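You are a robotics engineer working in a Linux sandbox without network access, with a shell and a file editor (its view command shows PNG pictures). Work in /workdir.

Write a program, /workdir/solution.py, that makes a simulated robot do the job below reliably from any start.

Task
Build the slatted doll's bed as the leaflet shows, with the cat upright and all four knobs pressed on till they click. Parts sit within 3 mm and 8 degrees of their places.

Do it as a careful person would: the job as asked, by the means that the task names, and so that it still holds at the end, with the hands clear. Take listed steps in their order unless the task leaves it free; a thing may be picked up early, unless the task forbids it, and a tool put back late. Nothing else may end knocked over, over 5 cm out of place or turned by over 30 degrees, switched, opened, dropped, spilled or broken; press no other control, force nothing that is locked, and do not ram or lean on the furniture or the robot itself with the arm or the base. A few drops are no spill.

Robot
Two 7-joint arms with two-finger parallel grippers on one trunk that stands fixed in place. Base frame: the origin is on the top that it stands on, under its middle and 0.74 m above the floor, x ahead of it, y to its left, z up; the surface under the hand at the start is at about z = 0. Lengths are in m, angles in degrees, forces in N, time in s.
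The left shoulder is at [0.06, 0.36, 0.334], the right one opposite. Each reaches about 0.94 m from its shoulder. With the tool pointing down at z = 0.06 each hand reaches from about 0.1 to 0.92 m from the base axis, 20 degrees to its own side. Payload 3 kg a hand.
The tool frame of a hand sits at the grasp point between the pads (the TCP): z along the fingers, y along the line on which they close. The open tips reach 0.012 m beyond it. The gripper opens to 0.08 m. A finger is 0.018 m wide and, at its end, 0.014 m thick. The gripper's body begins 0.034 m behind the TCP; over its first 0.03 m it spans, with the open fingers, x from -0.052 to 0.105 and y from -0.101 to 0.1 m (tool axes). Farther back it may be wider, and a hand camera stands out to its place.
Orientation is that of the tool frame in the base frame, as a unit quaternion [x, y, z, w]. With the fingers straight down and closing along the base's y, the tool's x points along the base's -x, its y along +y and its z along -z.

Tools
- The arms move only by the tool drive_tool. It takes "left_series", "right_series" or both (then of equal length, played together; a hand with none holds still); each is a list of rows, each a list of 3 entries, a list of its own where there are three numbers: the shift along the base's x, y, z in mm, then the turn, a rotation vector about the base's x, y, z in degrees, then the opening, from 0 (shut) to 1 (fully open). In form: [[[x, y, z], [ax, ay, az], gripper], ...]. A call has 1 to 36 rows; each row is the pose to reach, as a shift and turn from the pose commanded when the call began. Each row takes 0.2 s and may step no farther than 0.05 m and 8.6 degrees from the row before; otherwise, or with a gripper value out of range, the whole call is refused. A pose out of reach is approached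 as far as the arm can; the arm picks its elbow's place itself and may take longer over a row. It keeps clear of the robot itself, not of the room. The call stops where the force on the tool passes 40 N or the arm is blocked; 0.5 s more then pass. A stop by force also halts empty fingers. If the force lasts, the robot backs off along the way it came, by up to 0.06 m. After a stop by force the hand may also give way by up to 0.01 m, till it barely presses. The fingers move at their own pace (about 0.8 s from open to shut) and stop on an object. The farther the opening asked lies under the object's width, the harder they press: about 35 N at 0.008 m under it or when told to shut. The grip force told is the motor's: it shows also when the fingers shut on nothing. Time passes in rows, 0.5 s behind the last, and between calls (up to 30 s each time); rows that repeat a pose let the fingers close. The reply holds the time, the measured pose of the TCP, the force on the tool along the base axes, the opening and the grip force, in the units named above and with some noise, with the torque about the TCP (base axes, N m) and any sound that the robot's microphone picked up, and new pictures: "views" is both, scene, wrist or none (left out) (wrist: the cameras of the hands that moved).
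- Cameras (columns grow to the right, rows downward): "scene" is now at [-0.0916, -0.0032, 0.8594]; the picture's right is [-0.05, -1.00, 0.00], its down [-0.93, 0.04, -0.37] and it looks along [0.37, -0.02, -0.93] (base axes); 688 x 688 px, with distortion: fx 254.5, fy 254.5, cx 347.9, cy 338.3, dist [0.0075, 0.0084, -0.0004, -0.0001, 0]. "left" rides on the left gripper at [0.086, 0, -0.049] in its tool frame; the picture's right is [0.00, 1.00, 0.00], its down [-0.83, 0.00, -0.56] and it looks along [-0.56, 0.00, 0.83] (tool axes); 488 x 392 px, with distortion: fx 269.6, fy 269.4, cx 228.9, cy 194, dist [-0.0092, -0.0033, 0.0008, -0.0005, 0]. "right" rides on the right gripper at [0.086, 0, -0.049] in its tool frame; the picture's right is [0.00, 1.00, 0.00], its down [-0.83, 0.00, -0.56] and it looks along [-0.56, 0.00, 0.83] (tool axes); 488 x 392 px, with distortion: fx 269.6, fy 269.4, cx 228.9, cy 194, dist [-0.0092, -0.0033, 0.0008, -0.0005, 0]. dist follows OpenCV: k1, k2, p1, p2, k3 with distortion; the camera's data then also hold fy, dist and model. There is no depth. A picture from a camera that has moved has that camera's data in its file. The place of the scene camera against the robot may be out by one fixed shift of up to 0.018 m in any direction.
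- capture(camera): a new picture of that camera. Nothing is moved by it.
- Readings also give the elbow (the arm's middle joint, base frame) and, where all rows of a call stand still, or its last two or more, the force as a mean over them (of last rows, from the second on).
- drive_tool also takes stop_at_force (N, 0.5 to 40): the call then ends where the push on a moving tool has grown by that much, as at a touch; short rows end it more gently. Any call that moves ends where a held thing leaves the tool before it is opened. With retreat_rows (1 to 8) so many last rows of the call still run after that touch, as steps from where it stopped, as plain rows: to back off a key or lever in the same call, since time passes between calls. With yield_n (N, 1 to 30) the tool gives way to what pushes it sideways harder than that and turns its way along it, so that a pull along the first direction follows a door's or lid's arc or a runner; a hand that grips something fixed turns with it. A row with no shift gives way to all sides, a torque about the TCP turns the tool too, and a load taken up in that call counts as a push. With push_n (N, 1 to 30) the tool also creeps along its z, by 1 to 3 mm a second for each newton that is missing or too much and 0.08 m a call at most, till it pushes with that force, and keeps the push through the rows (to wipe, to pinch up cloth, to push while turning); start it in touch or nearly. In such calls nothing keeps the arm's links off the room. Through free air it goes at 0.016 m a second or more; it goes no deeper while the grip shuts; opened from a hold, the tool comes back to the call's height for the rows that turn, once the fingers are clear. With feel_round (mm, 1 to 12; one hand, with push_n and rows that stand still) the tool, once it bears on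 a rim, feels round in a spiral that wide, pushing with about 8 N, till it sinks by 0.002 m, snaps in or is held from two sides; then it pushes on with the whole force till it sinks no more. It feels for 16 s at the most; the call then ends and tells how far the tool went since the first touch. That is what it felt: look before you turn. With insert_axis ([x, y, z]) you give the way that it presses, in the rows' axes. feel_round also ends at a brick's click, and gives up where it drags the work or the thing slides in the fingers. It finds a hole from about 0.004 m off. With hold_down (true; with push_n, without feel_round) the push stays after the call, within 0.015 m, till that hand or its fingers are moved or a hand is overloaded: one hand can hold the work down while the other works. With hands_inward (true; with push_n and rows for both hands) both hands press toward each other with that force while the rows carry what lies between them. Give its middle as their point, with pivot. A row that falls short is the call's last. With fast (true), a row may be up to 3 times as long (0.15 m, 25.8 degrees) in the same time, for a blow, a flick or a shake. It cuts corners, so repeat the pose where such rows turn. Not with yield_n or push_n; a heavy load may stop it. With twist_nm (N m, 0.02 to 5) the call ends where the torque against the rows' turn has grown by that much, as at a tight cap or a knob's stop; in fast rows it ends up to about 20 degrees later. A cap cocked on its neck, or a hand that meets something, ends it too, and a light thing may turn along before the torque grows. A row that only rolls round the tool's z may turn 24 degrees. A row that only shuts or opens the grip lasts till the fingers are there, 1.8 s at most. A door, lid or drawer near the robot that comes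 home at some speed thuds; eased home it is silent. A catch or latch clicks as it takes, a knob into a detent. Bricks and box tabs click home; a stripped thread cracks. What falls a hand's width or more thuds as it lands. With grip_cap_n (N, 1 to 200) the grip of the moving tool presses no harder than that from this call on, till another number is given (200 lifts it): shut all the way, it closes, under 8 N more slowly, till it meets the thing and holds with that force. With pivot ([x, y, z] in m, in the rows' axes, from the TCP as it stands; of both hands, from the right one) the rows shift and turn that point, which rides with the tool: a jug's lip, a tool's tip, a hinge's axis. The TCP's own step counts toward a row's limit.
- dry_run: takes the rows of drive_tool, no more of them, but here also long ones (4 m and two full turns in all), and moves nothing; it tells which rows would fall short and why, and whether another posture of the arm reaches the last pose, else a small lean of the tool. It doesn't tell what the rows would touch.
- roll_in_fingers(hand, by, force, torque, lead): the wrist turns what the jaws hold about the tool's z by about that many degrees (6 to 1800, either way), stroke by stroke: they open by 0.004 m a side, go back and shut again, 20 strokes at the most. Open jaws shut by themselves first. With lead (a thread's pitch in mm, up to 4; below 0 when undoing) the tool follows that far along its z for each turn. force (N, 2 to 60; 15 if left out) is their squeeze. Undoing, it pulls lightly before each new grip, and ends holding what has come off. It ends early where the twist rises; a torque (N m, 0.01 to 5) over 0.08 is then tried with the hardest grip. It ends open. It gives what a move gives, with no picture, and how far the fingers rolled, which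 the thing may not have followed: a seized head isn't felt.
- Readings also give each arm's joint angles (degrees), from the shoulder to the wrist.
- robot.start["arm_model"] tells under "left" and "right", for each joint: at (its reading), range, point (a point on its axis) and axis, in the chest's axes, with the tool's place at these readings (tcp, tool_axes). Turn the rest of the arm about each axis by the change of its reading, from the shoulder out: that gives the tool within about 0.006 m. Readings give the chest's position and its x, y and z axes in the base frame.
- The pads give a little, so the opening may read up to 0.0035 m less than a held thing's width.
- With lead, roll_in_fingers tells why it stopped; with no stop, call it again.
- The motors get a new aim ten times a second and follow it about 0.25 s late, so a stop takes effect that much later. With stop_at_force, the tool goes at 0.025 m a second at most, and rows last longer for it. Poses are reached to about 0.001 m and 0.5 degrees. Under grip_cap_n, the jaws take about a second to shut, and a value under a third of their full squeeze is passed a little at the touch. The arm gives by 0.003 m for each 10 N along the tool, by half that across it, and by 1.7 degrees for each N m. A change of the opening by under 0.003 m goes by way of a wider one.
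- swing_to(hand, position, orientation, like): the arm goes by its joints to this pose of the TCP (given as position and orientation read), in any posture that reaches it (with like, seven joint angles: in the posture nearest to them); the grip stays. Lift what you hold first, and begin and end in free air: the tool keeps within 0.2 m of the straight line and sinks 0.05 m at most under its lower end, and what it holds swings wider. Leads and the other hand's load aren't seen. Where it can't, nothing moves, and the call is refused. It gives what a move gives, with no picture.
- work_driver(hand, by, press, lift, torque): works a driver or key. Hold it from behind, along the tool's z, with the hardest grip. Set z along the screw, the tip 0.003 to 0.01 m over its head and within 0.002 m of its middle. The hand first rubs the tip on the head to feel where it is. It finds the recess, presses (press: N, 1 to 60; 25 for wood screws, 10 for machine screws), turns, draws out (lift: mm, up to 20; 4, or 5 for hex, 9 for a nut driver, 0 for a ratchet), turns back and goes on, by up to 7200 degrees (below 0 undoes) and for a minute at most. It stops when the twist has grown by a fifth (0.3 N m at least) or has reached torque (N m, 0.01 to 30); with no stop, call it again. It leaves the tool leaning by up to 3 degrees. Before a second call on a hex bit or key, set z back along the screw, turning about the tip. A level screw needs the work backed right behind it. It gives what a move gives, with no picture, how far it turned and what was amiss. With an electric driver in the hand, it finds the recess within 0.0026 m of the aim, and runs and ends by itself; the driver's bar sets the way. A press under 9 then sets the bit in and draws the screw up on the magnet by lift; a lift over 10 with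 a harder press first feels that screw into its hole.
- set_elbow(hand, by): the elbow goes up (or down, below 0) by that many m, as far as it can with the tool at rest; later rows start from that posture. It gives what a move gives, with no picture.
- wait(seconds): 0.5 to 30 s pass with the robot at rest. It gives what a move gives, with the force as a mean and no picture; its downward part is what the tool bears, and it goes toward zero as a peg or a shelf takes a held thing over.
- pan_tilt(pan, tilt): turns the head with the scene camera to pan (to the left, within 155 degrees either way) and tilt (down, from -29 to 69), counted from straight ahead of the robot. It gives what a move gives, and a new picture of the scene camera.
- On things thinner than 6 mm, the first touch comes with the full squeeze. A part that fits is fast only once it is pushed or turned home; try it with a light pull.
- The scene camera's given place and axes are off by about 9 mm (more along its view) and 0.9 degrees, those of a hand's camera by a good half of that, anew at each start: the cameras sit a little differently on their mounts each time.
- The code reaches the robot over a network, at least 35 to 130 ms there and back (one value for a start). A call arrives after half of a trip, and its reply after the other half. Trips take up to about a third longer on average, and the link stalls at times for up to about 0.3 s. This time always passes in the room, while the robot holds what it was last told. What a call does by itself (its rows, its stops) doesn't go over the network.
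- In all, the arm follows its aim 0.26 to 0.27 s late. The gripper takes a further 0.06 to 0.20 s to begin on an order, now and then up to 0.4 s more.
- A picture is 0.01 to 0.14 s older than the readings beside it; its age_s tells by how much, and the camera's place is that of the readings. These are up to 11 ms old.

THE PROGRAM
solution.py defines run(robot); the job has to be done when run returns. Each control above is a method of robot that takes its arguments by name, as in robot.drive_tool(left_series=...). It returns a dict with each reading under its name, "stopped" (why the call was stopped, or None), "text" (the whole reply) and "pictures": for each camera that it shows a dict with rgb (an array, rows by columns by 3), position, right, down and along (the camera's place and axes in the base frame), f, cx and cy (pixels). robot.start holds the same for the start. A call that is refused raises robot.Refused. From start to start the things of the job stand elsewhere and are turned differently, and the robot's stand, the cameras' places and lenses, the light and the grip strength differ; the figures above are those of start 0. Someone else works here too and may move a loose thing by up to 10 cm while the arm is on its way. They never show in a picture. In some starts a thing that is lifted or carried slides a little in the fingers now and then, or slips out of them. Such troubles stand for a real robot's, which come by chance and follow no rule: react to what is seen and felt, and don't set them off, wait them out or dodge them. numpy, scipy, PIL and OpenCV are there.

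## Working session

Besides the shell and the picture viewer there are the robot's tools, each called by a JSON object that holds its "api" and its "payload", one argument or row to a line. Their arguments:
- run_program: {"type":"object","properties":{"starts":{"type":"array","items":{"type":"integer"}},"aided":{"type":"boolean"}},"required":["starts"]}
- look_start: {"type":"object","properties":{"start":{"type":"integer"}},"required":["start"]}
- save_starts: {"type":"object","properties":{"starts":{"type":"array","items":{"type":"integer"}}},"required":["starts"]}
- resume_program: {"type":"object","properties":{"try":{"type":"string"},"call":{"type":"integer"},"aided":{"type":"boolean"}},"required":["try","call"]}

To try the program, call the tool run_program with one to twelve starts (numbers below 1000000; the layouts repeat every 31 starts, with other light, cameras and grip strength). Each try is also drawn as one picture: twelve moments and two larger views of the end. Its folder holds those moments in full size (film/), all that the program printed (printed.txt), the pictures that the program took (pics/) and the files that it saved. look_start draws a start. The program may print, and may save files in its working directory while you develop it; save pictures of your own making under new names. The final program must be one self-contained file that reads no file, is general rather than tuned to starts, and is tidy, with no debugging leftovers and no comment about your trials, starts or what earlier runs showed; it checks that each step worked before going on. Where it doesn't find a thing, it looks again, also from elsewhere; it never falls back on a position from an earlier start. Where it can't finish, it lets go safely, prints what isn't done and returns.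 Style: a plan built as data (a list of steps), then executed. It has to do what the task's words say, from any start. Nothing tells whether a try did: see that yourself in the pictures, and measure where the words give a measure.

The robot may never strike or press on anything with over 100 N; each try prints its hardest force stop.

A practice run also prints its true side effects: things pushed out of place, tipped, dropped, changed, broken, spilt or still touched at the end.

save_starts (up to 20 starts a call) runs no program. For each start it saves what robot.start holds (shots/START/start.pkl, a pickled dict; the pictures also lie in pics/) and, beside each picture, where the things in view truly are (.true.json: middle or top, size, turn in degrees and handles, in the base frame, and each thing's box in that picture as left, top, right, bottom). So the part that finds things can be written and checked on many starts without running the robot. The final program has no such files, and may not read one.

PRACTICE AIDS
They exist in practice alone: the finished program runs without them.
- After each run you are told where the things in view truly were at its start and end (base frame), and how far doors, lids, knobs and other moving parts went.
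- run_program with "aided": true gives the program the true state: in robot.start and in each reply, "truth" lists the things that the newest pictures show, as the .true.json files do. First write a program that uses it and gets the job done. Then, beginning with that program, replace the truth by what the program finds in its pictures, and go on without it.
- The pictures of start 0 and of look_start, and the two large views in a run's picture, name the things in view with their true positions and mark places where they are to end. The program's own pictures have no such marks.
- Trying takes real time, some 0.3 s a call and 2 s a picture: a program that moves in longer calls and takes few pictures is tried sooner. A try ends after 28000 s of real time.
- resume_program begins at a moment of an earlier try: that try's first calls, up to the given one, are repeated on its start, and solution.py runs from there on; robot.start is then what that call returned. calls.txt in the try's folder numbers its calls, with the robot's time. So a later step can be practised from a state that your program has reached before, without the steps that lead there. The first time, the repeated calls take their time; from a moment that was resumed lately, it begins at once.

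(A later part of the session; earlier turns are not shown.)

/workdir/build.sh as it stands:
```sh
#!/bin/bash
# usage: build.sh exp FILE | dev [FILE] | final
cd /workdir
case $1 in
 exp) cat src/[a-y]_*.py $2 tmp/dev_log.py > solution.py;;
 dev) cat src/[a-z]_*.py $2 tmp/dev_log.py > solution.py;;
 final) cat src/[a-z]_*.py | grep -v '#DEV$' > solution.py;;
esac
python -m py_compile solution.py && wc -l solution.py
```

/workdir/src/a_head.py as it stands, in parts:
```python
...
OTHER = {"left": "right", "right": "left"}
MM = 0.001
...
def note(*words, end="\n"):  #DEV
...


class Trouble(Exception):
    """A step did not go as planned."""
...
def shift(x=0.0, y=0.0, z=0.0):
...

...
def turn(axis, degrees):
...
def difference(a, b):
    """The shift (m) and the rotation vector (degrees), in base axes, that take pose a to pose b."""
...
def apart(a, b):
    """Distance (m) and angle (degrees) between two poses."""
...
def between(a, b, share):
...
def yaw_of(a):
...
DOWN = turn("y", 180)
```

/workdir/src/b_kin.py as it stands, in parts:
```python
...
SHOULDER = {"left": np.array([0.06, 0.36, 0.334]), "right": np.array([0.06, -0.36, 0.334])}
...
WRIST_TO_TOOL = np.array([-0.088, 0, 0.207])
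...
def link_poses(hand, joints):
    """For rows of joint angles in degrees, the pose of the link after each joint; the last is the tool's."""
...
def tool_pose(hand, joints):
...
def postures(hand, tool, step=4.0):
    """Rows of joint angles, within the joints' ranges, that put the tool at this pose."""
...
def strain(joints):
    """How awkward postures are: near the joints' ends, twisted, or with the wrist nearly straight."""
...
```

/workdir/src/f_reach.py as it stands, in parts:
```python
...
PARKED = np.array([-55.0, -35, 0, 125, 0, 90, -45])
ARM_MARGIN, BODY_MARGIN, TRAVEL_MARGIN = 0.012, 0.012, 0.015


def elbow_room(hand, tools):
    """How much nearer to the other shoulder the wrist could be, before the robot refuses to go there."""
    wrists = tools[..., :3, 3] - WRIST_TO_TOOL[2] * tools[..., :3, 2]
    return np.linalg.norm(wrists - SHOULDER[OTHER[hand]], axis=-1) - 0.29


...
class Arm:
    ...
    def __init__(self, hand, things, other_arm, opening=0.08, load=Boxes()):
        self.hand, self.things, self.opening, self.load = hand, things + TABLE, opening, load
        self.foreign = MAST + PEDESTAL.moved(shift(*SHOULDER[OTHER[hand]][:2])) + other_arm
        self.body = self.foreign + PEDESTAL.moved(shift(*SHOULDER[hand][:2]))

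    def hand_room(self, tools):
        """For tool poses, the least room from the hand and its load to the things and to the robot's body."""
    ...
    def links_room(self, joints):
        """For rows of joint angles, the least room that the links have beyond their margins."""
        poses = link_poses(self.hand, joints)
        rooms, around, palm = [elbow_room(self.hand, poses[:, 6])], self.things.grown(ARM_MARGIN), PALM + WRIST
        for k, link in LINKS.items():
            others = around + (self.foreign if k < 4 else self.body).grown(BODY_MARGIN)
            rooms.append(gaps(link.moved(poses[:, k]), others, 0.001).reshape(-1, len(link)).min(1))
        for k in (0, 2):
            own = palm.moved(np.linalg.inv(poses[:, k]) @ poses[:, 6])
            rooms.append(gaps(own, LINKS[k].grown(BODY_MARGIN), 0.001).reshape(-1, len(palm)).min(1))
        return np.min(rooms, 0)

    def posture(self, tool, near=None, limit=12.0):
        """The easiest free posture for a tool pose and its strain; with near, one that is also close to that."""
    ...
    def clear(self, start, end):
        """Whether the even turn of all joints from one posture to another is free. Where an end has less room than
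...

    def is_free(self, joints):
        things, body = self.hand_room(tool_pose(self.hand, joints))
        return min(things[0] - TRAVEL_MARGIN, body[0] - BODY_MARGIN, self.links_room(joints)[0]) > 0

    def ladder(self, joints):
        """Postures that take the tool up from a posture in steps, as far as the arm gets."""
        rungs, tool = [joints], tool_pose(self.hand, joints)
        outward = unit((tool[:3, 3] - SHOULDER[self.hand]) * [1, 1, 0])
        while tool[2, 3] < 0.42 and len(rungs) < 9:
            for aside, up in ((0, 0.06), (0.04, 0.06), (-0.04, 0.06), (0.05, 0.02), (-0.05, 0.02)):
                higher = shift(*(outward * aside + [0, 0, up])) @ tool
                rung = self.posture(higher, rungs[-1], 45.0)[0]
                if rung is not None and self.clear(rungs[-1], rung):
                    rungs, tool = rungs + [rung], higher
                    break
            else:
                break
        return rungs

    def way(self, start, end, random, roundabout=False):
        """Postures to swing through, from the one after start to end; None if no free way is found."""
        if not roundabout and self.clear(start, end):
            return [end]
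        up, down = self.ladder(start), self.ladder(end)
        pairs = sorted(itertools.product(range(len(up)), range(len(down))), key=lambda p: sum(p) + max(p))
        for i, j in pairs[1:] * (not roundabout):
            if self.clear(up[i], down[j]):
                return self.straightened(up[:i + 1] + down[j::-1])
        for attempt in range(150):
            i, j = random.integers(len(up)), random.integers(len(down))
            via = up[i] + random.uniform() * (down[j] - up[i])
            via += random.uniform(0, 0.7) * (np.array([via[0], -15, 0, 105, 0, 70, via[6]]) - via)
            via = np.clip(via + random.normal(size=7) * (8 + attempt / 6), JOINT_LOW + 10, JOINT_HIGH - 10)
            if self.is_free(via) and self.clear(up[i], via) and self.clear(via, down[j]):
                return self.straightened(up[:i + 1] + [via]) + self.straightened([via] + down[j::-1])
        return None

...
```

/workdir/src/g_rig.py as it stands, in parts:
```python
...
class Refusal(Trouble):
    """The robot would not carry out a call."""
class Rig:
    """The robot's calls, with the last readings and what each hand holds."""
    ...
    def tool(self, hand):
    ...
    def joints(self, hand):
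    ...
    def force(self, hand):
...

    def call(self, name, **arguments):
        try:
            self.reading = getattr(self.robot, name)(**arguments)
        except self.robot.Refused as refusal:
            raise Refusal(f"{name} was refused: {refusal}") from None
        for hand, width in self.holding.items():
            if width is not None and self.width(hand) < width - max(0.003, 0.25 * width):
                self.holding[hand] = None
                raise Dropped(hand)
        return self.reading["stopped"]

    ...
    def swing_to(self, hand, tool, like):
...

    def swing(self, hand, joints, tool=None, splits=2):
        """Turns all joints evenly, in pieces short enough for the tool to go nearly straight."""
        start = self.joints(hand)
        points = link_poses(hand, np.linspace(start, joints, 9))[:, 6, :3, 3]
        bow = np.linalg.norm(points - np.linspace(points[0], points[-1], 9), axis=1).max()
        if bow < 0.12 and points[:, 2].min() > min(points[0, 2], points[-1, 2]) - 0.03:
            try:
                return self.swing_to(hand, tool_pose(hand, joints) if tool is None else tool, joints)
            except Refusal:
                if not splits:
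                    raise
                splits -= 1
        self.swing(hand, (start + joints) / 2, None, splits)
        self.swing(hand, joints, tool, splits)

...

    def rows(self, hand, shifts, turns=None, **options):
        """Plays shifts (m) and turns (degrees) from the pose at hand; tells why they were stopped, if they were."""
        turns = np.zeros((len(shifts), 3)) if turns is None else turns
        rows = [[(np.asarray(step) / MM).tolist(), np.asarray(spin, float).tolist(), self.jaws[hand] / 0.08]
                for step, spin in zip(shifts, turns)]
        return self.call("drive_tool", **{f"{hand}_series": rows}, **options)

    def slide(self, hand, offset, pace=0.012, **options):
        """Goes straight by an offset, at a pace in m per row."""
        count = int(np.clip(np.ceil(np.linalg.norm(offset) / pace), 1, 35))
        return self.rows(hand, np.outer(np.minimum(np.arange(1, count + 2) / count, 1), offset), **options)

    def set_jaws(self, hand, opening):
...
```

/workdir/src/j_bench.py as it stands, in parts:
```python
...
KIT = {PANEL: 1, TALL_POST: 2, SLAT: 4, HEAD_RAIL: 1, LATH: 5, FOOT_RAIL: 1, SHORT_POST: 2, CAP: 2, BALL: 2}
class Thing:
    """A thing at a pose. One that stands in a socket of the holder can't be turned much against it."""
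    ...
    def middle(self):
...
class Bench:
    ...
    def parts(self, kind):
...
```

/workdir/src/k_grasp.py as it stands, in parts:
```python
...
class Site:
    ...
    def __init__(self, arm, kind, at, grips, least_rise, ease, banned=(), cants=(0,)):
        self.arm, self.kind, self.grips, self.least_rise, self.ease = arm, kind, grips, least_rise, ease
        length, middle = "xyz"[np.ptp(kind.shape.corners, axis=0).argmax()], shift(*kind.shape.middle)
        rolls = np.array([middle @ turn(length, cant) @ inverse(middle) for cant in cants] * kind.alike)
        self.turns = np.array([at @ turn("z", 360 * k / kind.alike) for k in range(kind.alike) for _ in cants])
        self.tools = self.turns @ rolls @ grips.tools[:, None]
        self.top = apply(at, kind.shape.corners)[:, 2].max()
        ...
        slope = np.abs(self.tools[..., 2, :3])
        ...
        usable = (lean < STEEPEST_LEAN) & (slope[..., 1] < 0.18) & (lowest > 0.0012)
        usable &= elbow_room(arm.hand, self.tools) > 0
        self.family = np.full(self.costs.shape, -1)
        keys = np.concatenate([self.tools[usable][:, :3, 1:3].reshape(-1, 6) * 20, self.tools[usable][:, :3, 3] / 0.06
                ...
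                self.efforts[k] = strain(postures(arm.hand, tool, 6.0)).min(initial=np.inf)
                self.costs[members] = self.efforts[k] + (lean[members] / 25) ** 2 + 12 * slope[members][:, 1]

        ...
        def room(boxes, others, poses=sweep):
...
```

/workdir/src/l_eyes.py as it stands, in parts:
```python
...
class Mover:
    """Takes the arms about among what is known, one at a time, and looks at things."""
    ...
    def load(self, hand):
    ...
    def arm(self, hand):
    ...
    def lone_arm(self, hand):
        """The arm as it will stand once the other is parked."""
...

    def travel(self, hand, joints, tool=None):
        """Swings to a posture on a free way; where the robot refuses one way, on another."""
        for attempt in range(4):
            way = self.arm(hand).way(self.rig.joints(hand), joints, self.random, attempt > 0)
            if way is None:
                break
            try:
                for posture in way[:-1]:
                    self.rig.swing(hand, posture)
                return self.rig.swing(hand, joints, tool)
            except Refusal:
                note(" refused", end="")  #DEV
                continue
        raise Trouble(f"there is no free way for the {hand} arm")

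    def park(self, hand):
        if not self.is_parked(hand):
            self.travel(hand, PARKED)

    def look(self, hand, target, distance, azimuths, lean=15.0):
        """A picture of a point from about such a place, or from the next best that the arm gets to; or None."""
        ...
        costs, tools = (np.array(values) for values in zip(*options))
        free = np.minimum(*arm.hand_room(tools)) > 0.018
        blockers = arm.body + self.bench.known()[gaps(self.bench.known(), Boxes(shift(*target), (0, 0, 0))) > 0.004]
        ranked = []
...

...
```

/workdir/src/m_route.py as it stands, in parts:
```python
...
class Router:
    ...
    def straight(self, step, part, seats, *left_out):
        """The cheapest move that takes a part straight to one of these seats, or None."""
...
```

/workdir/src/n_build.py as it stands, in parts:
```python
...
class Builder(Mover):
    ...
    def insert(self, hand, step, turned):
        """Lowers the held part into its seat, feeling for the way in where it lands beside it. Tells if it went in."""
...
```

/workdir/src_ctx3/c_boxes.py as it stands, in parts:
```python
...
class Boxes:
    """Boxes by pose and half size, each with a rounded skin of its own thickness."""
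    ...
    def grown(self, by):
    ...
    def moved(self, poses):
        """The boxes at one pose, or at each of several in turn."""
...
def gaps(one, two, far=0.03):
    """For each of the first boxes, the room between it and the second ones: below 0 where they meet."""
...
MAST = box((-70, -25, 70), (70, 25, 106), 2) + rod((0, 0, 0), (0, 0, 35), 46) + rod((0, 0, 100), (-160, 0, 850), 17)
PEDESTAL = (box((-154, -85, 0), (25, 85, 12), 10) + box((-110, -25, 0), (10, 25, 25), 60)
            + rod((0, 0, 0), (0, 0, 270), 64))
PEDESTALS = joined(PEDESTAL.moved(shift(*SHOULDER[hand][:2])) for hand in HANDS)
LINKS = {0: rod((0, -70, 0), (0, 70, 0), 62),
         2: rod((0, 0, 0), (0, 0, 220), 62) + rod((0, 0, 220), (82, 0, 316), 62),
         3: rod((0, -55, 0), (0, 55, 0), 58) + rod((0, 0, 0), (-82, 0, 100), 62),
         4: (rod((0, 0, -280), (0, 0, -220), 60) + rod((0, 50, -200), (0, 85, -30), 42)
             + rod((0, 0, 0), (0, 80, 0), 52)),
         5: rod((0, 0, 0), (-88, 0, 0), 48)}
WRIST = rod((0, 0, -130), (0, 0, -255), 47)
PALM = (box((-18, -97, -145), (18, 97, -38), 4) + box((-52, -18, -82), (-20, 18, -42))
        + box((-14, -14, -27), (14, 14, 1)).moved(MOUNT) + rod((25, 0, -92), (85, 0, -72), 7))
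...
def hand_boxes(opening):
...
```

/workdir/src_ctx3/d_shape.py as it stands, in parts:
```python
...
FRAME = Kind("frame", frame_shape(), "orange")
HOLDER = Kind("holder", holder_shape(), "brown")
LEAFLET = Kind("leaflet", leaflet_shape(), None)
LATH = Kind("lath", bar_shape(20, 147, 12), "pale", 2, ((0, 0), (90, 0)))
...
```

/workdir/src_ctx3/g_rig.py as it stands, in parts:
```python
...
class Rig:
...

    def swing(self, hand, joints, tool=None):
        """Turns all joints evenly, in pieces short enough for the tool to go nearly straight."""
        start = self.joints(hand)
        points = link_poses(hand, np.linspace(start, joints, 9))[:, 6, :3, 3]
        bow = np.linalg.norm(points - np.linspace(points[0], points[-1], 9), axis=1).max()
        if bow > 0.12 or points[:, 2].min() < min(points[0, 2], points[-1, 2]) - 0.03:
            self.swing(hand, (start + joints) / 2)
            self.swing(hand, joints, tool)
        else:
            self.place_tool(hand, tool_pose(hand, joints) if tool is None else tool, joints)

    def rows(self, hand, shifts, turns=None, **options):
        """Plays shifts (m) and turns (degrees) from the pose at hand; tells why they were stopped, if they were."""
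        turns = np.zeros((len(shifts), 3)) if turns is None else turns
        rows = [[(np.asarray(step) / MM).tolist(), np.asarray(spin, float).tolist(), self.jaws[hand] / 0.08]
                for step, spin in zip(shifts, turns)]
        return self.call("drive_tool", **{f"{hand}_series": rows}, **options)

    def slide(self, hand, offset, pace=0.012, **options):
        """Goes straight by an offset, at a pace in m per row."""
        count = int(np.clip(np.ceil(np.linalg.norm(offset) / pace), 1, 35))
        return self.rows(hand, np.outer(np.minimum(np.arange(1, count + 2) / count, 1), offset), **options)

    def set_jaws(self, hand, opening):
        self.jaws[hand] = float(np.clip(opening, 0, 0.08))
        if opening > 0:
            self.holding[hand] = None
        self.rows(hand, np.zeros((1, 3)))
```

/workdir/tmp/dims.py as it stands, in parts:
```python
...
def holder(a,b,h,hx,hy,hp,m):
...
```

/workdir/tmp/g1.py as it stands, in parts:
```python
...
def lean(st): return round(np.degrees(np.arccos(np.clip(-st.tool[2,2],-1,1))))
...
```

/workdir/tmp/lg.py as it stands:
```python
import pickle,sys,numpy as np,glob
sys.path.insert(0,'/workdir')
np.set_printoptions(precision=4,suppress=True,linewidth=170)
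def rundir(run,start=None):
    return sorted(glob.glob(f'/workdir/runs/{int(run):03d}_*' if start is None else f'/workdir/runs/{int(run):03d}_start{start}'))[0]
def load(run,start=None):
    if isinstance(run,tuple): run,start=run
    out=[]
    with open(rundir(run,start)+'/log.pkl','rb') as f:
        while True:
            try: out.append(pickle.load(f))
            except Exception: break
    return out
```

View /workdir/tmp/a.png

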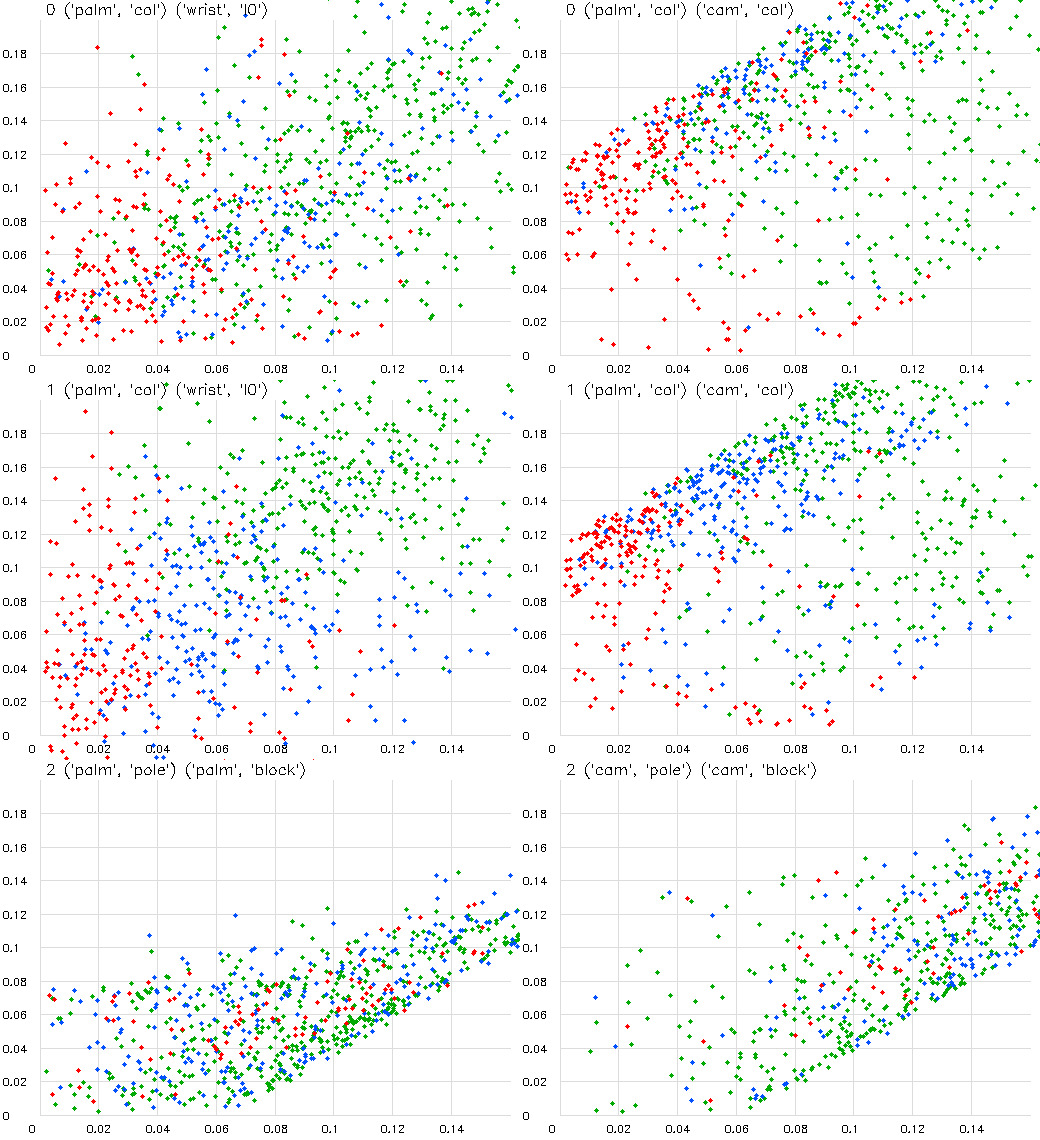

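```bash
cd /workdir/tmp && cat > o3.py <<'EOF'
from vis import *
import pickle,re,collections
D=[]
for s in range(3):
    out,q,qo=pickle.load(open(rundir(24,s)+'/oracle.pkl','rb')); h=out[0][0]; o=OTHER[h]
    cls=np.array([0 if 'every row' in t else 1 if 'another posture of the arm reaches' in t else 2 for _,_,t in out])
    Po=link_poses(o,PARKED)[0]; F=[]
    oped=PEDESTAL.moved(shift(*SHOULDER[o][:2])); ped=PEDESTAL.moved(shift(*SHOULDER[h][:2]))
    ol0=LINKS[0].moved(Po[0]); orest=LINKS[2].moved(Po[2])+LINKS[3].moved(Po[3])+LINKS[4].moved(Po[4])
    for _,T,text in out:
        rows=postures(h,T,4.0); c=strain(rows); rows=rows[np.argsort(c)[:40:2]]; c=strain(rows); P=link_poses(h,rows); n=len(rows)
        if n==0: F.append(None); continue
        g=lambda A,B,Ps: gaps(A.moved(Ps),B,.15).reshape(len(Ps),-1).min(1)
        H=hand_boxes(.04); one=np.ones(n)
        w=T[:3,3]-.207*T[:3,2]
        f=dict(c=c,hand_ped=g(H,ped+oped,T[None])*one,hand_ol0=g(H,ol0,T[None])*one,hand_orest=g(H,orest,T[None])*one,hand_mast=g(H,MAST,T[None])*one,
          l_ped=np.minimum(g(LINKS[5],ped+oped,P[:,5]),g(LINKS[4],ped+oped,P[:,4])),l_ol0=np.minimum(g(LINKS[5],ol0,P[:,5]),g(LINKS[4],ol0,P[:,4])),
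          l_orest=np.minimum(g(LINKS[5],orest,P[:,5]),g(LINKS[4],orest,P[:,4])),l_mast=np.min([g(LINKS[k],MAST,P[:,k]) for k in (2,3,4,5)],0),
          own=np.linalg.norm(w-SHOULDER[h])*one,other=np.linalg.norm(w-SHOULDER[o])*one,q4=-rows[:,3]/1000,q3=-np.abs(rows[:,2])/1000)
        F.append(f)
    D.append((cls,F))
pickle.dump(D,open('o3.pkl','wb'))
EOF
python o3.py; cat > o4.py <<'EOF'
import pickle,numpy as np
D=pickle.load(open('o3.pkl','rb'))
keys=[k for k in next(f for f in D[0][1] if f) if k!='c']
X=[];C=[];S=[]
for s,(cls,F) in enumerate(D):
    for c,f in zip(cls,F):
        if f is None: continue
        a=np.array([f[k] for k in keys]).T; a[f['c']>22]=-9
        X.append(np.pad(a,((0,20-len(a)),(0,0)),constant_values=-9)); C.append(c); S.append(s)
X=np.array(X);C=np.array(C);S=np.array(S)
def ev(t): return (X>t).all(2).any(1)
def loss(t):
    ok=ev(t); return (ok&(C==2)).sum()*2+(ok&(C==1)).sum()*0.4+(~ok&(C==0)).sum()
t=np.array([.012]*8+[.1,.1,-.173,-.17])
for it in range(3):
    for k in range(len(t)):
        vals=t[k]+np.arange(-.06,.2,.002); vals=vals[vals>=0] if k<8 else vals; L=[loss(np.where(np.arange(len(t))==k,v,t)) for v in vals]; t[k]=vals[int(np.argmin(L))]
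print(dict(zip(keys,(t*1e3).round().tolist())),loss(t))
ok=ev(t)
for s in range(3): print(s,[(int((ok&(C==c)&(S==s)).sum()),int((~ok&(C==c)&(S==s)).sum())) for c in range(3)])
EOF
python o4.py
```

```text
{'hand_ped': 36.0, 'hand_ol0': 12.0, 'hand_orest': 16.0, 'hand_mast': 0.0, 'l_ped': 0.0, 'l_ol0': 24.0, 'l_orest': 28.0, 'l_mast': 24.0, 'own': 244.0, 'other': -80.0, 'q4': -353.0, 'q3': -350.0} 317.4
0 [(441, 51), (137, 44), (10, 217)]
1 [(397, 27), (61, 225), (2, 188)]
2 [(455, 51), (158, 124), (11, 101)]
```

```bash
cd /workdir
python - <<'EOF'
import re
p='/workdir/src/f_reach.py'; s=open(p).read()
s=s.replace('''ARM_MARGIN, BODY_MARGIN, TRAVEL_MARGIN = 0.012, 0.012, 0.015


def elbow_room(hand, tools):
    """How much nearer to the other shoulder the wrist could be, before the robot refuses to go there."""
    wrists = tools[..., :3, 3] - WRIST_TO_TOOL[2] * tools[..., :3, 2]
    return np.linalg.norm(wrists - SHOULDER[OTHER[hand]], axis=-1) - 0.29
''','''ARM_MARGIN, BODY_MARGIN, TRAVEL_MARGIN = 0.012, 0.010, 0.015
LINK_MARGIN, PEDESTAL_MARGIN = 0.024, 0.03
LEAST_REACH, CROWDED = 0.246, 0.29


def from_shoulder(hand, tools):
    """How far the wrist is from a shoulder, for tool poses."""
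    wrists = tools[..., :3, 3] - WRIST_TO_TOOL[2] * tools[..., :3, 2]
    return np.linalg.norm(wrists - SHOULDER[hand], axis=-1)
''')
s=s.replace('''        self.foreign = MAST + PEDESTAL.moved(shift(*SHOULDER[OTHER[hand]][:2])) + other_arm
        self.body = self.foreign + PEDESTAL.moved(shift(*SHOULDER[hand][:2]))
''','''        self.foreign, self.body = MAST + other_arm, MAST + other_arm + PEDESTALS.grown(PEDESTAL_MARGIN)
''')
s=s.replace('''        rooms, around, palm = [elbow_room(self.hand, poses[:, 6])], self.things.grown(ARM_MARGIN), PALM + WRIST
        for k, link in LINKS.items():
            others = around + (self.foreign if k < 4 else self.body).grown(BODY_MARGIN)
''','''        rooms, palm = [from_shoulder(self.hand, poses[:, 6]) - LEAST_REACH], PALM + WRIST
        around = self.things.grown(ARM_MARGIN) + self.foreign.grown(LINK_MARGIN)
        for k, link in LINKS.items():
            others = around if k < 4 else around + PEDESTALS.grown(ARM_MARGIN)
''')
s=s.replace('''                rung = self.posture(higher, rungs[-1], 45.0)[0]
                if rung is not None and self.clear(rungs[-1], rung):
''','''                rung = self.posture(higher, rungs[-1], 45.0)[0]
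                if rung is not None and self.room(rung) > min(0, self.room(rungs[-1]) - 0.001) and self.clear(rungs[-1], rung):
''')
s=s.replace('''    def is_free(self, joints):
        things, body = self.hand_room(tool_pose(self.hand, joints))
        return min(things[0] - TRAVEL_MARGIN, body[0] - BODY_MARGIN, self.links_room(joints)[0]) > 0
''','''    def room(self, joints):
        """The least room that a posture leaves beyond the margins for travel."""
        things, body = self.hand_room(tool_pose(self.hand, joints))
        return min(things[0] - TRAVEL_MARGIN, body[0] - BODY_MARGIN, self.links_room(joints)[0])
''')
s=s.replace("if self.is_free(via) and","if self.room(via) > 0 and")
open(p,'w').write(s)
p='/workdir/src/k_grasp.py'; s=open(p).read()
s=s.replace('''        usable &= elbow_room(arm.hand, self.tools) > 0
''','''        usable &= from_shoulder(arm.hand, self.tools) > LEAST_REACH
        extra = (lean / 25) ** 2 + 12 * slope[..., 1] + np.maximum(0, CROWDED - from_shoulder(OTHER[arm.hand], self.tools)) / 0.015
''')
s=s.replace("self.efforts[k] + (lean[members] / 25) ** 2 + 12 * slope[members][:, 1]","self.efforts[k] + extra[members]")
open(p,'w').write(s)
p='/workdir/src/l_eyes.py'; s=open(p).read()
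s=s.replace("free = np.minimum(*arm.hand_room(tools)) > 0.018","free = (np.minimum(*arm.hand_room(tools)) > 0.018) & (from_shoulder(OTHER[hand], tools) > CROWDED)")
s=s.replace("blockers = arm.body + self.bench","blockers = arm.foreign + PEDESTALS + self.bench")
open(p,'w').write(s)
EOF
cat tmp/g1.py; cd tmp; (python g3.py 2 5 18 7 11 12 16 > g3a.txt 2>&1 &) ; python g3.py 0 4 8 9 19 1 6 > g3b.txt 2>&1; sleep 20; cat g3a.txt g3b.txt
```

```text
import sys,glob,pickle,time
exec(''.join(open(f).read() for f in sorted(glob.glob('/workdir/src/[a-z]_*.py'))))
np.set_printoptions(precision=1,suppress=True,linewidth=170)
K={k.name:k for k in KIT}
def bench(s):
    d=pickle.load(open(f'/workdir/tmp/stock/{s}.pkl','rb')); B=Bench(); B.frame=Thing(FRAME,d['frame']); B.holder=Thing(HOLDER,d['holder'])
    B.leaflets=[Thing(LEAFLET,a) for a in d['leaflets']]; B.loose=[Thing(K[n],a) for n,a in d['loose']]; B.clutter=Boxes(*d['clutter']); return B
def lean(st): return round(np.degrees(np.arccos(np.clip(-st.tool[2,2],-1,1))))
def router(s): return Router(bench(s),{h:[] for h in HANDS})
2  | l3c l9c l1 l4 r12c | r0 r0 | r0 r0 r1 r1 | r1 | r3 X([0.21, 0.33] pick0 seat1) | r2 | r2 | l0 r0 | l1 l2 t 47
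5  | l4c r6 l3 r6c l9c | r0 r1 | r0 r0 r0 r1 | l1 | r9/30,60c l1 | r5 | l4 | l0 r1 | l0 l2 t 43
18  | l3 l3c l1 l4 l10 | r1 l2 | r1 r1 l4 l8/45,45 | r0 | r4 X([0.17, 0.48] pick1 seat1) | l13/45,45 | r1 | r0 l1 | r0 l1 t 40
7  | l3c r4 l3 l5 l14 | l2 r4 | r3 r5 l4 X([0.35, 0.37] pick1 seat0) | l6 | r1 r3 | r4 | r0 | l0 l3 | r0 r2 t 62
11  | r3 l0 l1 l3 X([0.47, -0.03] pick0 seat1) | r3 l4 | r1 r5 l7 l14 | r1 | r1 l1 | X([0.21, 0.35] pick0 seat1) | l0 | l0 l3 | l0 r0 t 44
12  | l13 l9 l16 R:l28 l8 X([0.39, 0.46] pick0 seat1) | l0 l1 | l1 l0 l1 l2 | l2 | l4 l15/45,45 | l8 | l8 | l0 l1 | l3 R:l18 r9/45,45 t 49
16  | r5 r4 l5 l7 l15 | r2 r4 | r4 r7 l4 R:l17 l11 | l6 | r0 r5 | r1 | r4c | l0 l3 | l0 l1 t 65
0  | l4c l4 l1 l2 r18c | r1 l1 | r0 r0 r0 l5 | r0 | l0 r7 | r3 | r2 | r0 r1 | l0 r0 t 55
4  | l2c l3c r10c l4 l8 | r1 r1 | r1 r3 r3 r3 | l0 | l0 r5 | r13 | l1 | r0 l1 | l0 l1 t 45
8  | r2 l6 r5c r6c r4c | l1 l7/45,45 | r1 l4 l5 l6 | r1 | r0 X([0.14, 0.48] pick0 seat1) | l14/45,45 | r5 | r0 l7/45,45 | r0 l1 t 50
9  | l3c l9 r1 l2 l7 | r1 r3 | r3 r3 r3 l18/60,60 | r0 | r1 l2 | X([0.2, 0.32] pick0 seat1) | l8 | l0 r1 | l0 l1 t 51
19  | r2c l2 l1 l4c l7 | r0 r1 | r1 r1 r2 l9 | r0 | l0 l0 | X([0.22, 0.34] pick0 seat1) | l0 | r0 r1 | r0 l2 t 43
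1  | l5c l2 r1 l18c l5c | r0 r0 | r2 r1 r1 r1 | r18/45,45 | l1 l7/45,45 | r3 | l0 | l0 l1 | l0 l3 t 51
6  | r7 l9 r11c l10c l3 | r0 r0 | r1 r0 r1 r1 | l1 | l0 R:r10 l4 | l2 | r5 | r0 r1 | l1 l3 t 49
```

```bash
cd /workdir && cat > tmp/x3.py <<'EOF'


def run(robot):
    import pickle
    np.set_printoptions(suppress=True, linewidth=200, precision=1)
    m = Mover(robot); rig = m.rig; B = m.bench
    d = pickle.load(open('/workdir/tmp/stock/0.pkl', 'rb')); K = {k.name: k for k in KIT}
    B.frame = Thing(FRAME, d['frame']); B.holder = Thing(HOLDER, d['holder']); B.leaflets = [Thing(LEAFLET, a) for a in d['leaflets']]
    B.loose = [Thing(K[n], a) for n, a in d['loose']]; B.clutter = Boxes(*d['clutter'])
    def drag(hand, T, opening, force, moves, name):
        m.park(OTHER[hand]); rig.set_jaws(hand, opening)
        above = shift(z=0.04) @ T
        m.travel(hand, m.lone_arm(hand).posture(above)[0], above)
        rig.slide(hand, (0, 0, -0.034)); rig.slide(hand, (0, 0, -0.012), 0.001, stop_at_force=2)
        print(name, 'touch', (rig.tool(hand) - T)[:3, 3] / MM)
        for f, (off, spin) in zip(force, moves):
            rig.rows(hand, np.zeros((6, 3)), push_n=f); a = rig.tool(hand)
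            n = 10; sh = np.arange(1, n + 1) / n
            st = rig.rows(hand, np.outer(sh, off), np.outer(sh, (0, 0, spin)), push_n=f)
            print('  N', f, 'went', (rig.tool(hand) - a)[:3, 3] / MM, 'F', rig.force(hand), st)
            rig.robot.capture(camera=hand)
        rig.slide(hand, (0, 0, 0.06))
    lath = min(B.parts(LATH), key=lambda p: np.linalg.norm(p.middle[:2] - (0.305, -0.217)))
    drag('right', shift(*lath.middle[:2], 0.024) @ turn('z', yaw_of(lath.at) % 180 - 180) @ DOWN, 0.06, (2, 2, 5), (((0, -0.03, 0), 0), ((0, -0.03, 0), 0), ((0.0, -0.02, 0), 20)), 'lath')
    drag('right', B.frame.at @ shift(0.0, 0.072, 0.062) @ turn('z', 90) @ DOWN, 0.03, (5, 10, 15), (((0.01, 0, 0), 0),) * 3, 'frame')
    drag('left', B.holder.at @ shift(0.092, 0.07, 0.030) @ turn('z', 90) @ DOWN, 0.0, (5, 10, 20), (((0, 0.012, 0), 0),) * 3, 'holder')
    print(B.holder.at[:3, 3] * 1e3, yaw_of(B.holder.at))
EOF
./build.sh exp tmp/x3.py
```

```text
1955 solution.py
```

{"api": "run_program", "payload": {
  "starts": [0]
}}

```text
start 0: the program crashed; ended at 26 s after 26 calls; force stops 0; side effects: none; picture: runs/025_start0/film.png
truly, at the start (base frame, m): doll bed frame middle [0.315, 0.071, 0.025], turned -93.0 degrees; bed lath middle [0.301, -0.094, 0.006], turned -90.0 degrees; bed lath middle [0.286, -0.163, 0.006], turned -95.0 degrees; bed lath middle [0.305, -0.217, 0.006], turned -90.0 degrees; bed lath middle [0.129, -0.014, 0.006], turned 0.0 degrees; bed lath middle [0.146, -0.214, 0.006], turned 174.0 degrees; headboard slat middle [0.346, 0.407, 0.06], turned -85.0 degrees; headboard slat middle [0.35, 0.356, 0.06], turned -85.0 degrees; headboard slat middle [0.354, 0.304, 0.06], turned -85.0 degrees; headboard slat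 middle [0.358, 0.252, 0.06], turned -85.0 degrees; footboard panel middle [0.29, 0.327, 0.04], turned -85.0 degrees; tall bed post middle [0.407, 0.412, 0.069], turned -85.0 degrees; tall bed post middle [0.412, 0.361, 0.069], turned -85.0 degrees; head rail middle [0.425, -0.178, 0.008], turned -170.0 degrees; short bed post middle [0.474, 0.4, 0.043], turned -10.0 degrees; short bed post middle [0.187, 0.266, 0.043], turned -83.0 degrees
truly, at the end (base frame, m): doll bed frame middle [0.315, 0.071, 0.025], turned -93.0 degrees; bed lath middle [0.301, -0.094, 0.006], turned -90.0 degrees; bed lath middle [0.286, -0.163, 0.006], turned -95.0 degrees; bed lath middle [0.305, -0.217, 0.006], turned -90.0 degrees; bed lath middle [0.129, -0.014, 0.006], turned 0.0 degrees; bed lath middle [0.146, -0.214, 0.006], turned 174.0 degrees; headboard slat middle [0.346, 0.407, 0.06], turned -85.0 degrees; headboard slat middle [0.35, 0.356, 0.06], turned -85.0 degrees; headboard slat middle [0.354, 0.304, 0.06], turned -85.0 degrees; headboard slat middle [0.358, 0.252, 0.06], turned -85.0 degrees; footboard panel middle [0.29, 0.327, 0.04], turned -85.0 degrees; tall bed post middle [0.407, 0.412, 0.069], turned -85.0 degrees; tall bed post middle [0.412, 0.361, 0.069], turned -85.0 degrees; head rail middle [0.425, -0.178, 0.008], turned -170.0 degrees; short bed post middle [0.474, 0.4, 0.043], turned -10.0 degrees; short bed post middle [0.187, 0.266, 0.043], turned -83.0 degrees
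Traceback (most recent call last):
  File "solution.py", line 1955, in run
    return _run(_Log(robot))
  File "solution.py", line 1928, in run
    drag('right', shift(*lath.middle[:2], 0.024) @ turn('z', yaw_of(lath.at) % 180 - 180) @ DOWN, 0.06, (2, 2, 5), (((0, -0.03, 0), 0), ((0, -0.03, 0), 0), ((0.0, -0.02, 0), 20)), 'lath')
    ~~~~^^^^^^^^^^^^^^^^^^^^^^^^^^^^^^^^^^^^^^^^^^^^^^^^^^^^^^^^^^^^^^^^^^^^^^^^^^^^^^^^^^^^^^^^^^^^^^^^^^^^^^^^^^^^^^^^^^^^^^^^^^^^^^^^^^^^^^^^^^^^^^^^^^^^^^^^^^^^^^^^^^^^^^^^^^^^^^^^^^^
  File "solution.py", line 1917, in drag
    m.travel(hand, m.lone_arm(hand).posture(above)[0], above)
    ~~~~~~~~^^^^^^^^^^^^^^^^^^^^^^^^^^^^^^^^^^^^^^^^^^^^^^^^^
  File "solution.py", line 1475, in travel
    raise Trouble(f"there is no free way for the {hand} arm")
<run_path>.Trouble: there is no free way for the right arm
```

```bash
cd /workdir && python tmp/tl.py 25 0 0 12 | cut -c1-170; python - <<'EOF'
p='/workdir/src/g_rig.py'; s=open(p).read()
a=s.index("    def swing(self, hand"); b=s.index("    def rows(self")
s=s[:a]+'''    def swing(self, hand, joints, tool=None):
        """Turns all joints evenly, in pieces short enough for the tool to go nearly straight. A short piece that the
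        robot won't swing is done by rows, in which the arm picks its own posture; that ends it, and it gives False."""
        start = self.joints(hand)
        tools = link_poses(hand, np.linspace(start, joints, 9))[:, 6]
        tools[-1] = tools[-1] if tool is None else tool
        points = tools[:, :3, 3]
        bow = np.linalg.norm(points - np.linspace(points[0], points[-1], 9), axis=1).max()
        if bow < 0.12 and points[:, 2].min() > min(points[0, 2], points[-1, 2]) - 0.03:
            try:
                self.swing_to(hand, tools[-1], joints)
                return True
            except Refusal:
                if np.abs(joints - start).max() < 30:
                    self.lead(hand, tools[2::2])
                    return False
        return self.swing(hand, (start + joints) / 2) and self.swing(hand, joints, tool)

    def lead(self, hand, tools, pace=0.02):
        """Leads the tool through poses by rows, if a dry run finds them all in reach."""
        way = [self.tool(hand)]
        for tool in tools:
            distance, angle = apart(way[-1], tool)
            count = int(max(distance / pace, angle / 5)) + 1
            way += [between(way[-1], tool, k / count) for k in range(1, count + 1)]
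        shifts, turns = zip(*(difference(way[0], tool) for tool in way[1:] + way[-1:]))
        note(" lead", end="")  #DEV
        if "fall short" in self.ask("dry_run", **self.series(hand, shifts, turns))["text"]:
            raise Refusal(f"the {hand} arm can't go that way")
        stopped = self.rows(hand, shifts, turns)
        if apart(self.tool(hand), way[-1])[0] > 0.006:
            raise Trouble(f"the {hand} arm did not get there ({stopped})")

    def place_tool(self, hand, tool):
        """Goes to a pose close by: by a swing, which ends more exactly, or else by rows."""
        try:
            self.swing_to(hand, tool, self.joints(hand))
        except Refusal:
            self.lead(hand, [tool], 0.01)

    def series(self, hand, shifts, turns):
        return {f"{hand}_series": [[(np.asarray(step) / MM).tolist(), np.asarray(spin, float).tolist(), self.jaws[hand] / 0.08]
                                   for step, spin in zip(shifts, turns)]}

'''+s[b:]
a=s.index("        turns = np.zeros((len(shifts), 3)) if turns is None"); b=s.index("    def slide(self")
s=s[:a]+'''        turns = np.zeros((len(shifts), 3)) if turns is None else turns
        return self.call("drive_tool", **self.series(hand, shifts, turns), **options)

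'''+s[b:]
s=s.replace('''    def call(self, name, **arguments):
        try:
            self.reading = getattr(self.robot, name)(**arguments)
        except self.robot.Refused as refusal:
            raise Refusal(f"{name} was refused: {refusal}") from None
''','''    def ask(self, name, **arguments):
        try:
            return getattr(self.robot, name)(**arguments)
        except self.robot.Refused as refusal:
            raise Refusal(f"{name} was refused: {refusal}") from None

    def call(self, name, **arguments):
        """Makes a call that moves the robot; tells why it was stopped, if it was."""
        self.reading = self.ask(name, **arguments)
''')
open(p,'w').write(s)
p='/workdir/src/l_eyes.py'; s=open(p).read()
a=s.index("    def travel(self"); b=s.index("    def park(self")
s=s[:a]+'''    def travel(self, hand, joints, tool=None):
        """Goes to a posture on a free way; where the robot refuses one way, on another."""
        rig, refusals = self.rig, 0
        tool = tool_pose(hand, joints) if tool is None else tool
        for _ in range(14):
            way = self.arm(hand).way(rig.joints(hand), joints, self.random, refusals % 2) if refusals < 4 else None
            if way is None:
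                break
            try:
                if all(rig.swing(hand, posture) for posture in way[:-1]):
                    rig.swing(hand, joints, tool)
            except Refusal:
                note(" refused", end="")  #DEV
                refusals += 1
            distance, angle = apart(rig.tool(hand), tool)
            if distance < 0.006 and angle < 2:
                return
        raise Trouble(f"there is no free way for the {hand} arm")

'''+s[b:]
open(p,'w').write(s)
EOF
./build.sh exp tmp/x3.py
```

```text
0 0 start r 0.0 [ 0.5433 -0.173   0.2699] [ 17  -1   4 129   0  52  21] w 0.0797 F [-0.7, -0.5, 0.2]  
1 1 swing l 2.5 [0.2653 0.6541 0.516 ] [-54 -35  -1 125  -1  90 -44] w 0.0798 F [1.0, -0.2, -0.1]  
2 2 drive r 3.4 [ 0.5433 -0.173   0.2699] [ 17  -1   4 129   0  52  21] w 0.06 F [-1.0, 0.2, 0.0]  
3 3 swing r 4.9 [ 0.544  -0.1733  0.3303] [  5  -5  16 124   2  60  20] w 0.06 F [-0.3, -0.4, 0.3]  
4 4 swing r 8.2 [ 0.2802 -0.2063  0.0827] [-40  39  66 145 -30  76 -86] w 0.06 F [0.4, 0.9, 0.1]  
5 5 swing r 11.4 [ 0.3056 -0.2162  0.2435] [ -86   86  117  165  -63   93 -190] w 0.06 F [0.8, -0.9, 0.1]  
6 swing_to right REFUSED it found no way there; nothing moved [ 0.306 -0.216  0.064] [ -74.   43.   78.  167.  -87.   42. -184.]
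7 swing_to right REFUSED it found no way there; nothing moved [ 0.309 -0.183  0.142] [ -80.   64.   98.  166.  -75.   67. -187.]
8 swing_to right REFUSED it found no way there; nothing moved [ 0.309 -0.191  0.193] [ -83.   75.  107.  165.  -69.   80. -188.]
9 6 swing r 13.0 [ 0.2324 -0.184   0.3287] [ -75   76  135  157  -36   99 -196] w 0.06 F [0.9, 0.8, -0.5]  
10 swing_to right REFUSED it found no way there; nothing moved [ 0.306 -0.216  0.064] [ -74.   43.   78.  167.  -87.   42. -184.]
11 7 swing r 14.6 [ 0.3006 -0.1599  0.1778] [ -74   60  106  162  -62   72 -189] w 0.06 F [-0.1, 0.4, 0.8]  
1980 solution.py
```

```bash
cd /workdir && sed -i 's|        above = shift(z=0.04) @ T|        T = min((T, T @ turn("z", 180)), key=lambda t: m.lone_arm(hand).posture(t, limit=30)[1]); above = shift(z=0.04) @ T|' tmp/x3.py && ./build.sh exp tmp/x3.py
```

```text
1980 solution.py
```

{"api": "run_program", "payload": {
  "starts": [0]
}}

```text
start 0: the program crashed; ended at 34 s after 61 calls; force stops 0; side effects: none; picture: runs/026_start0/film.png
truly, at the start (base frame, m): doll bed frame middle [0.315, 0.071, 0.025], turned -93.0 degrees; bed lath middle [0.301, -0.094, 0.006], turned -90.0 degrees; bed lath middle [0.286, -0.163, 0.006], turned -95.0 degrees; bed lath middle [0.305, -0.217, 0.006], turned -90.0 degrees; bed lath middle [0.129, -0.014, 0.006], turned 0.0 degrees; bed lath middle [0.146, -0.214, 0.006], turned 174.0 degrees; headboard slat middle [0.346, 0.407, 0.06], turned -85.0 degrees; headboard slat middle [0.35, 0.356, 0.06], turned -85.0 degrees; headboard slat middle [0.354, 0.304, 0.06], turned -85.0 degrees; headboard slat middle [0.358, 0.252, 0.06], turned -85.0 degrees; footboard panel middle [0.29, 0.327, 0.04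], turned -85.0 degrees; tall bed post middle [0.407, 0.412, 0.069], turned -85.0 degrees; tall bed post middle [0.412, 0.361, 0.069], turned -85.0 degrees; head rail middle [0.425, -0.178, 0.008], turned -170.0 degrees; short bed post middle [0.474, 0.4, 0.043], turned -10.0 degrees; short bed post middle [0.187, 0.266, 0.043], turned -83.0 degrees
truly, at the end (base frame, m): doll bed frame middle [0.315, 0.071, 0.025], turned -93.0 degrees; bed lath middle [0.301, -0.094, 0.006], turned -90.0 degrees; bed lath middle [0.286, -0.163, 0.006], turned -95.0 degrees; bed lath middle [0.305, -0.217, 0.006], turned -90.0 degrees; bed lath middle [0.129, -0.014, 0.006], turned 0.0 degrees; bed lath middle [0.146, -0.214, 0.006], turned 174.0 degrees; headboard slat middle [0.346, 0.407, 0.06], turned -85.0 degrees; headboard slat middle [0.35, 0.356, 0.06], turned -85.0 degrees; headboard slat middle [0.354, 0.304, 0.06], turned -85.0 degrees; headboard slat middle [0.358, 0.252, 0.06], turned -85.0 degrees; footboard panel middle [0.29, 0.327, 0.04], turned -85.0 degrees; tall bed post middle [0.407, 0.412, 0.069], turned -85.0 degrees; tall bed post middle [0.412, 0.361, 0.069], turned -85.0 degrees; head rail middle [0.425, -0.178, 0.008], turned -170.0 degrees; short bed post middle [0.474, 0.4, 0.043], turned -10.0 degrees; short bed post middle [0.187, 0.266, 0.043], turned -83.0 degrees
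Traceback (most recent call last):
  File "solution.py", line 1980, in run
    return _run(_Log(robot))
  File "solution.py", line 1953, in run
    drag('right', shift(*lath.middle[:2], 0.024) @ turn('z', yaw_of(lath.at) % 180 - 180) @ DOWN, 0.06, (2, 2, 5), (((0, -0.03, 0), 0), ((0, -0.03, 0), 0), ((0.0, -0.02, 0), 20)), 'lath')
    ~~~~^^^^^^^^^^^^^^^^^^^^^^^^^^^^^^^^^^^^^^^^^^^^^^^^^^^^^^^^^^^^^^^^^^^^^^^^^^^^^^^^^^^^^^^^^^^^^^^^^^^^^^^^^^^^^^^^^^^^^^^^^^^^^^^^^^^^^^^^^^^^^^^^^^^^^^^^^^^^^^^^^^^^^^^^^^^^^^^^^^^
  File "solution.py", line 1942, in drag
    m.travel(hand, m.lone_arm(hand).posture(above)[0], above)
    ~~~~~~~~^^^^^^^^^^^^^^^^^^^^^^^^^^^^^^^^^^^^^^^^^^^^^^^^^
  File "solution.py", line 1500, in travel
    raise Trouble(f"there is no free way for the {hand} arm")
<run_path>.Trouble: there is no free way for the right arm
```

```bash
cd /workdir && python tmp/tl.py 26 0 0 70 | cut -c1-150 | head -50; cat runs/026_start0/log.txt; python - <<'EOF'
import sys; sys.path.insert(0,'/workdir/tmp')
from lg import *
for n,kw,r in load(26,0):
    if n=='dry_run': print(r['text'][:260])
EOF
```

```text
0 0 start r 0.0 [ 0.5433 -0.173   0.2699] [ 17  -1   4 129   0  52  21] w 0.0797 F [-0.7, -0.5, 0.2]  
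1 1 swing l 2.5 [0.2653 0.6539 0.5159] [-54 -35  -1 125   0  90 -44] w 0.0798 F [0.6, -0.4, -0.1]  
2 2 drive r 3.4 [ 0.5433 -0.173   0.2699] [ 17  -1   4 129   0  52  21] w 0.06 F [-1.0, 0.2, 0.0]  
3 3 swing r 4.8 [ 0.5439 -0.1732  0.3304] [  4  -5  16 124   2  60  20] w 0.06 F [0.4, 0.1, -0.4]  
4 4 swing r 6.9 [ 0.2922 -0.2484  0.0577] [-40  36  60 147 -34  71   4] w 0.06 F [0.2, -0.1, 0.4]  
5 swing_to right REFUSED it found no way there; nothing moved [ 0.306 -0.216  0.184] [-89.  82. 105. 168. -73.  85. -10.]
6 5 swing r 8.4 [ 0.2473 -0.215   0.0926] [-64  57  83 158 -52  76  -4] w 0.06 F [0.1, 0.0, 0.3]  
7 swing_to right REFUSED it found no way there; nothing moved [ 0.306 -0.216  0.184] [-89.  82. 105. 168. -73.  85. -10.]
 lead lead lead lead lead lead lead lead lead lead lead lead lead leadevery row is in reach
every row is in reach
every row is in reach
every row is in reach
every row is in reach
every row is in reach
every row is in reach
every row is in reach
every row is in reach
every row is in reach
every row is in reach
every row is in reach
every row is in reach
every row is in reachTraceback (most recent call last):
  File "/workdir/tmp/tl.py", line 11, in <module>
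    else: print(i,n,name[:5],h[0],r['t'],np.round(r[h+'_position'],4),np.round(r[h+'_joint angles']).astype(int),'w',r[h+'_grip_width'],'F',r[h+'_ft_force'],(r['stopped'] or '')[:30],[l for l in r['text'].splitlines() if l.startswith('heard')] or '')
                                  ~^^^^^
KeyError: 't'
```

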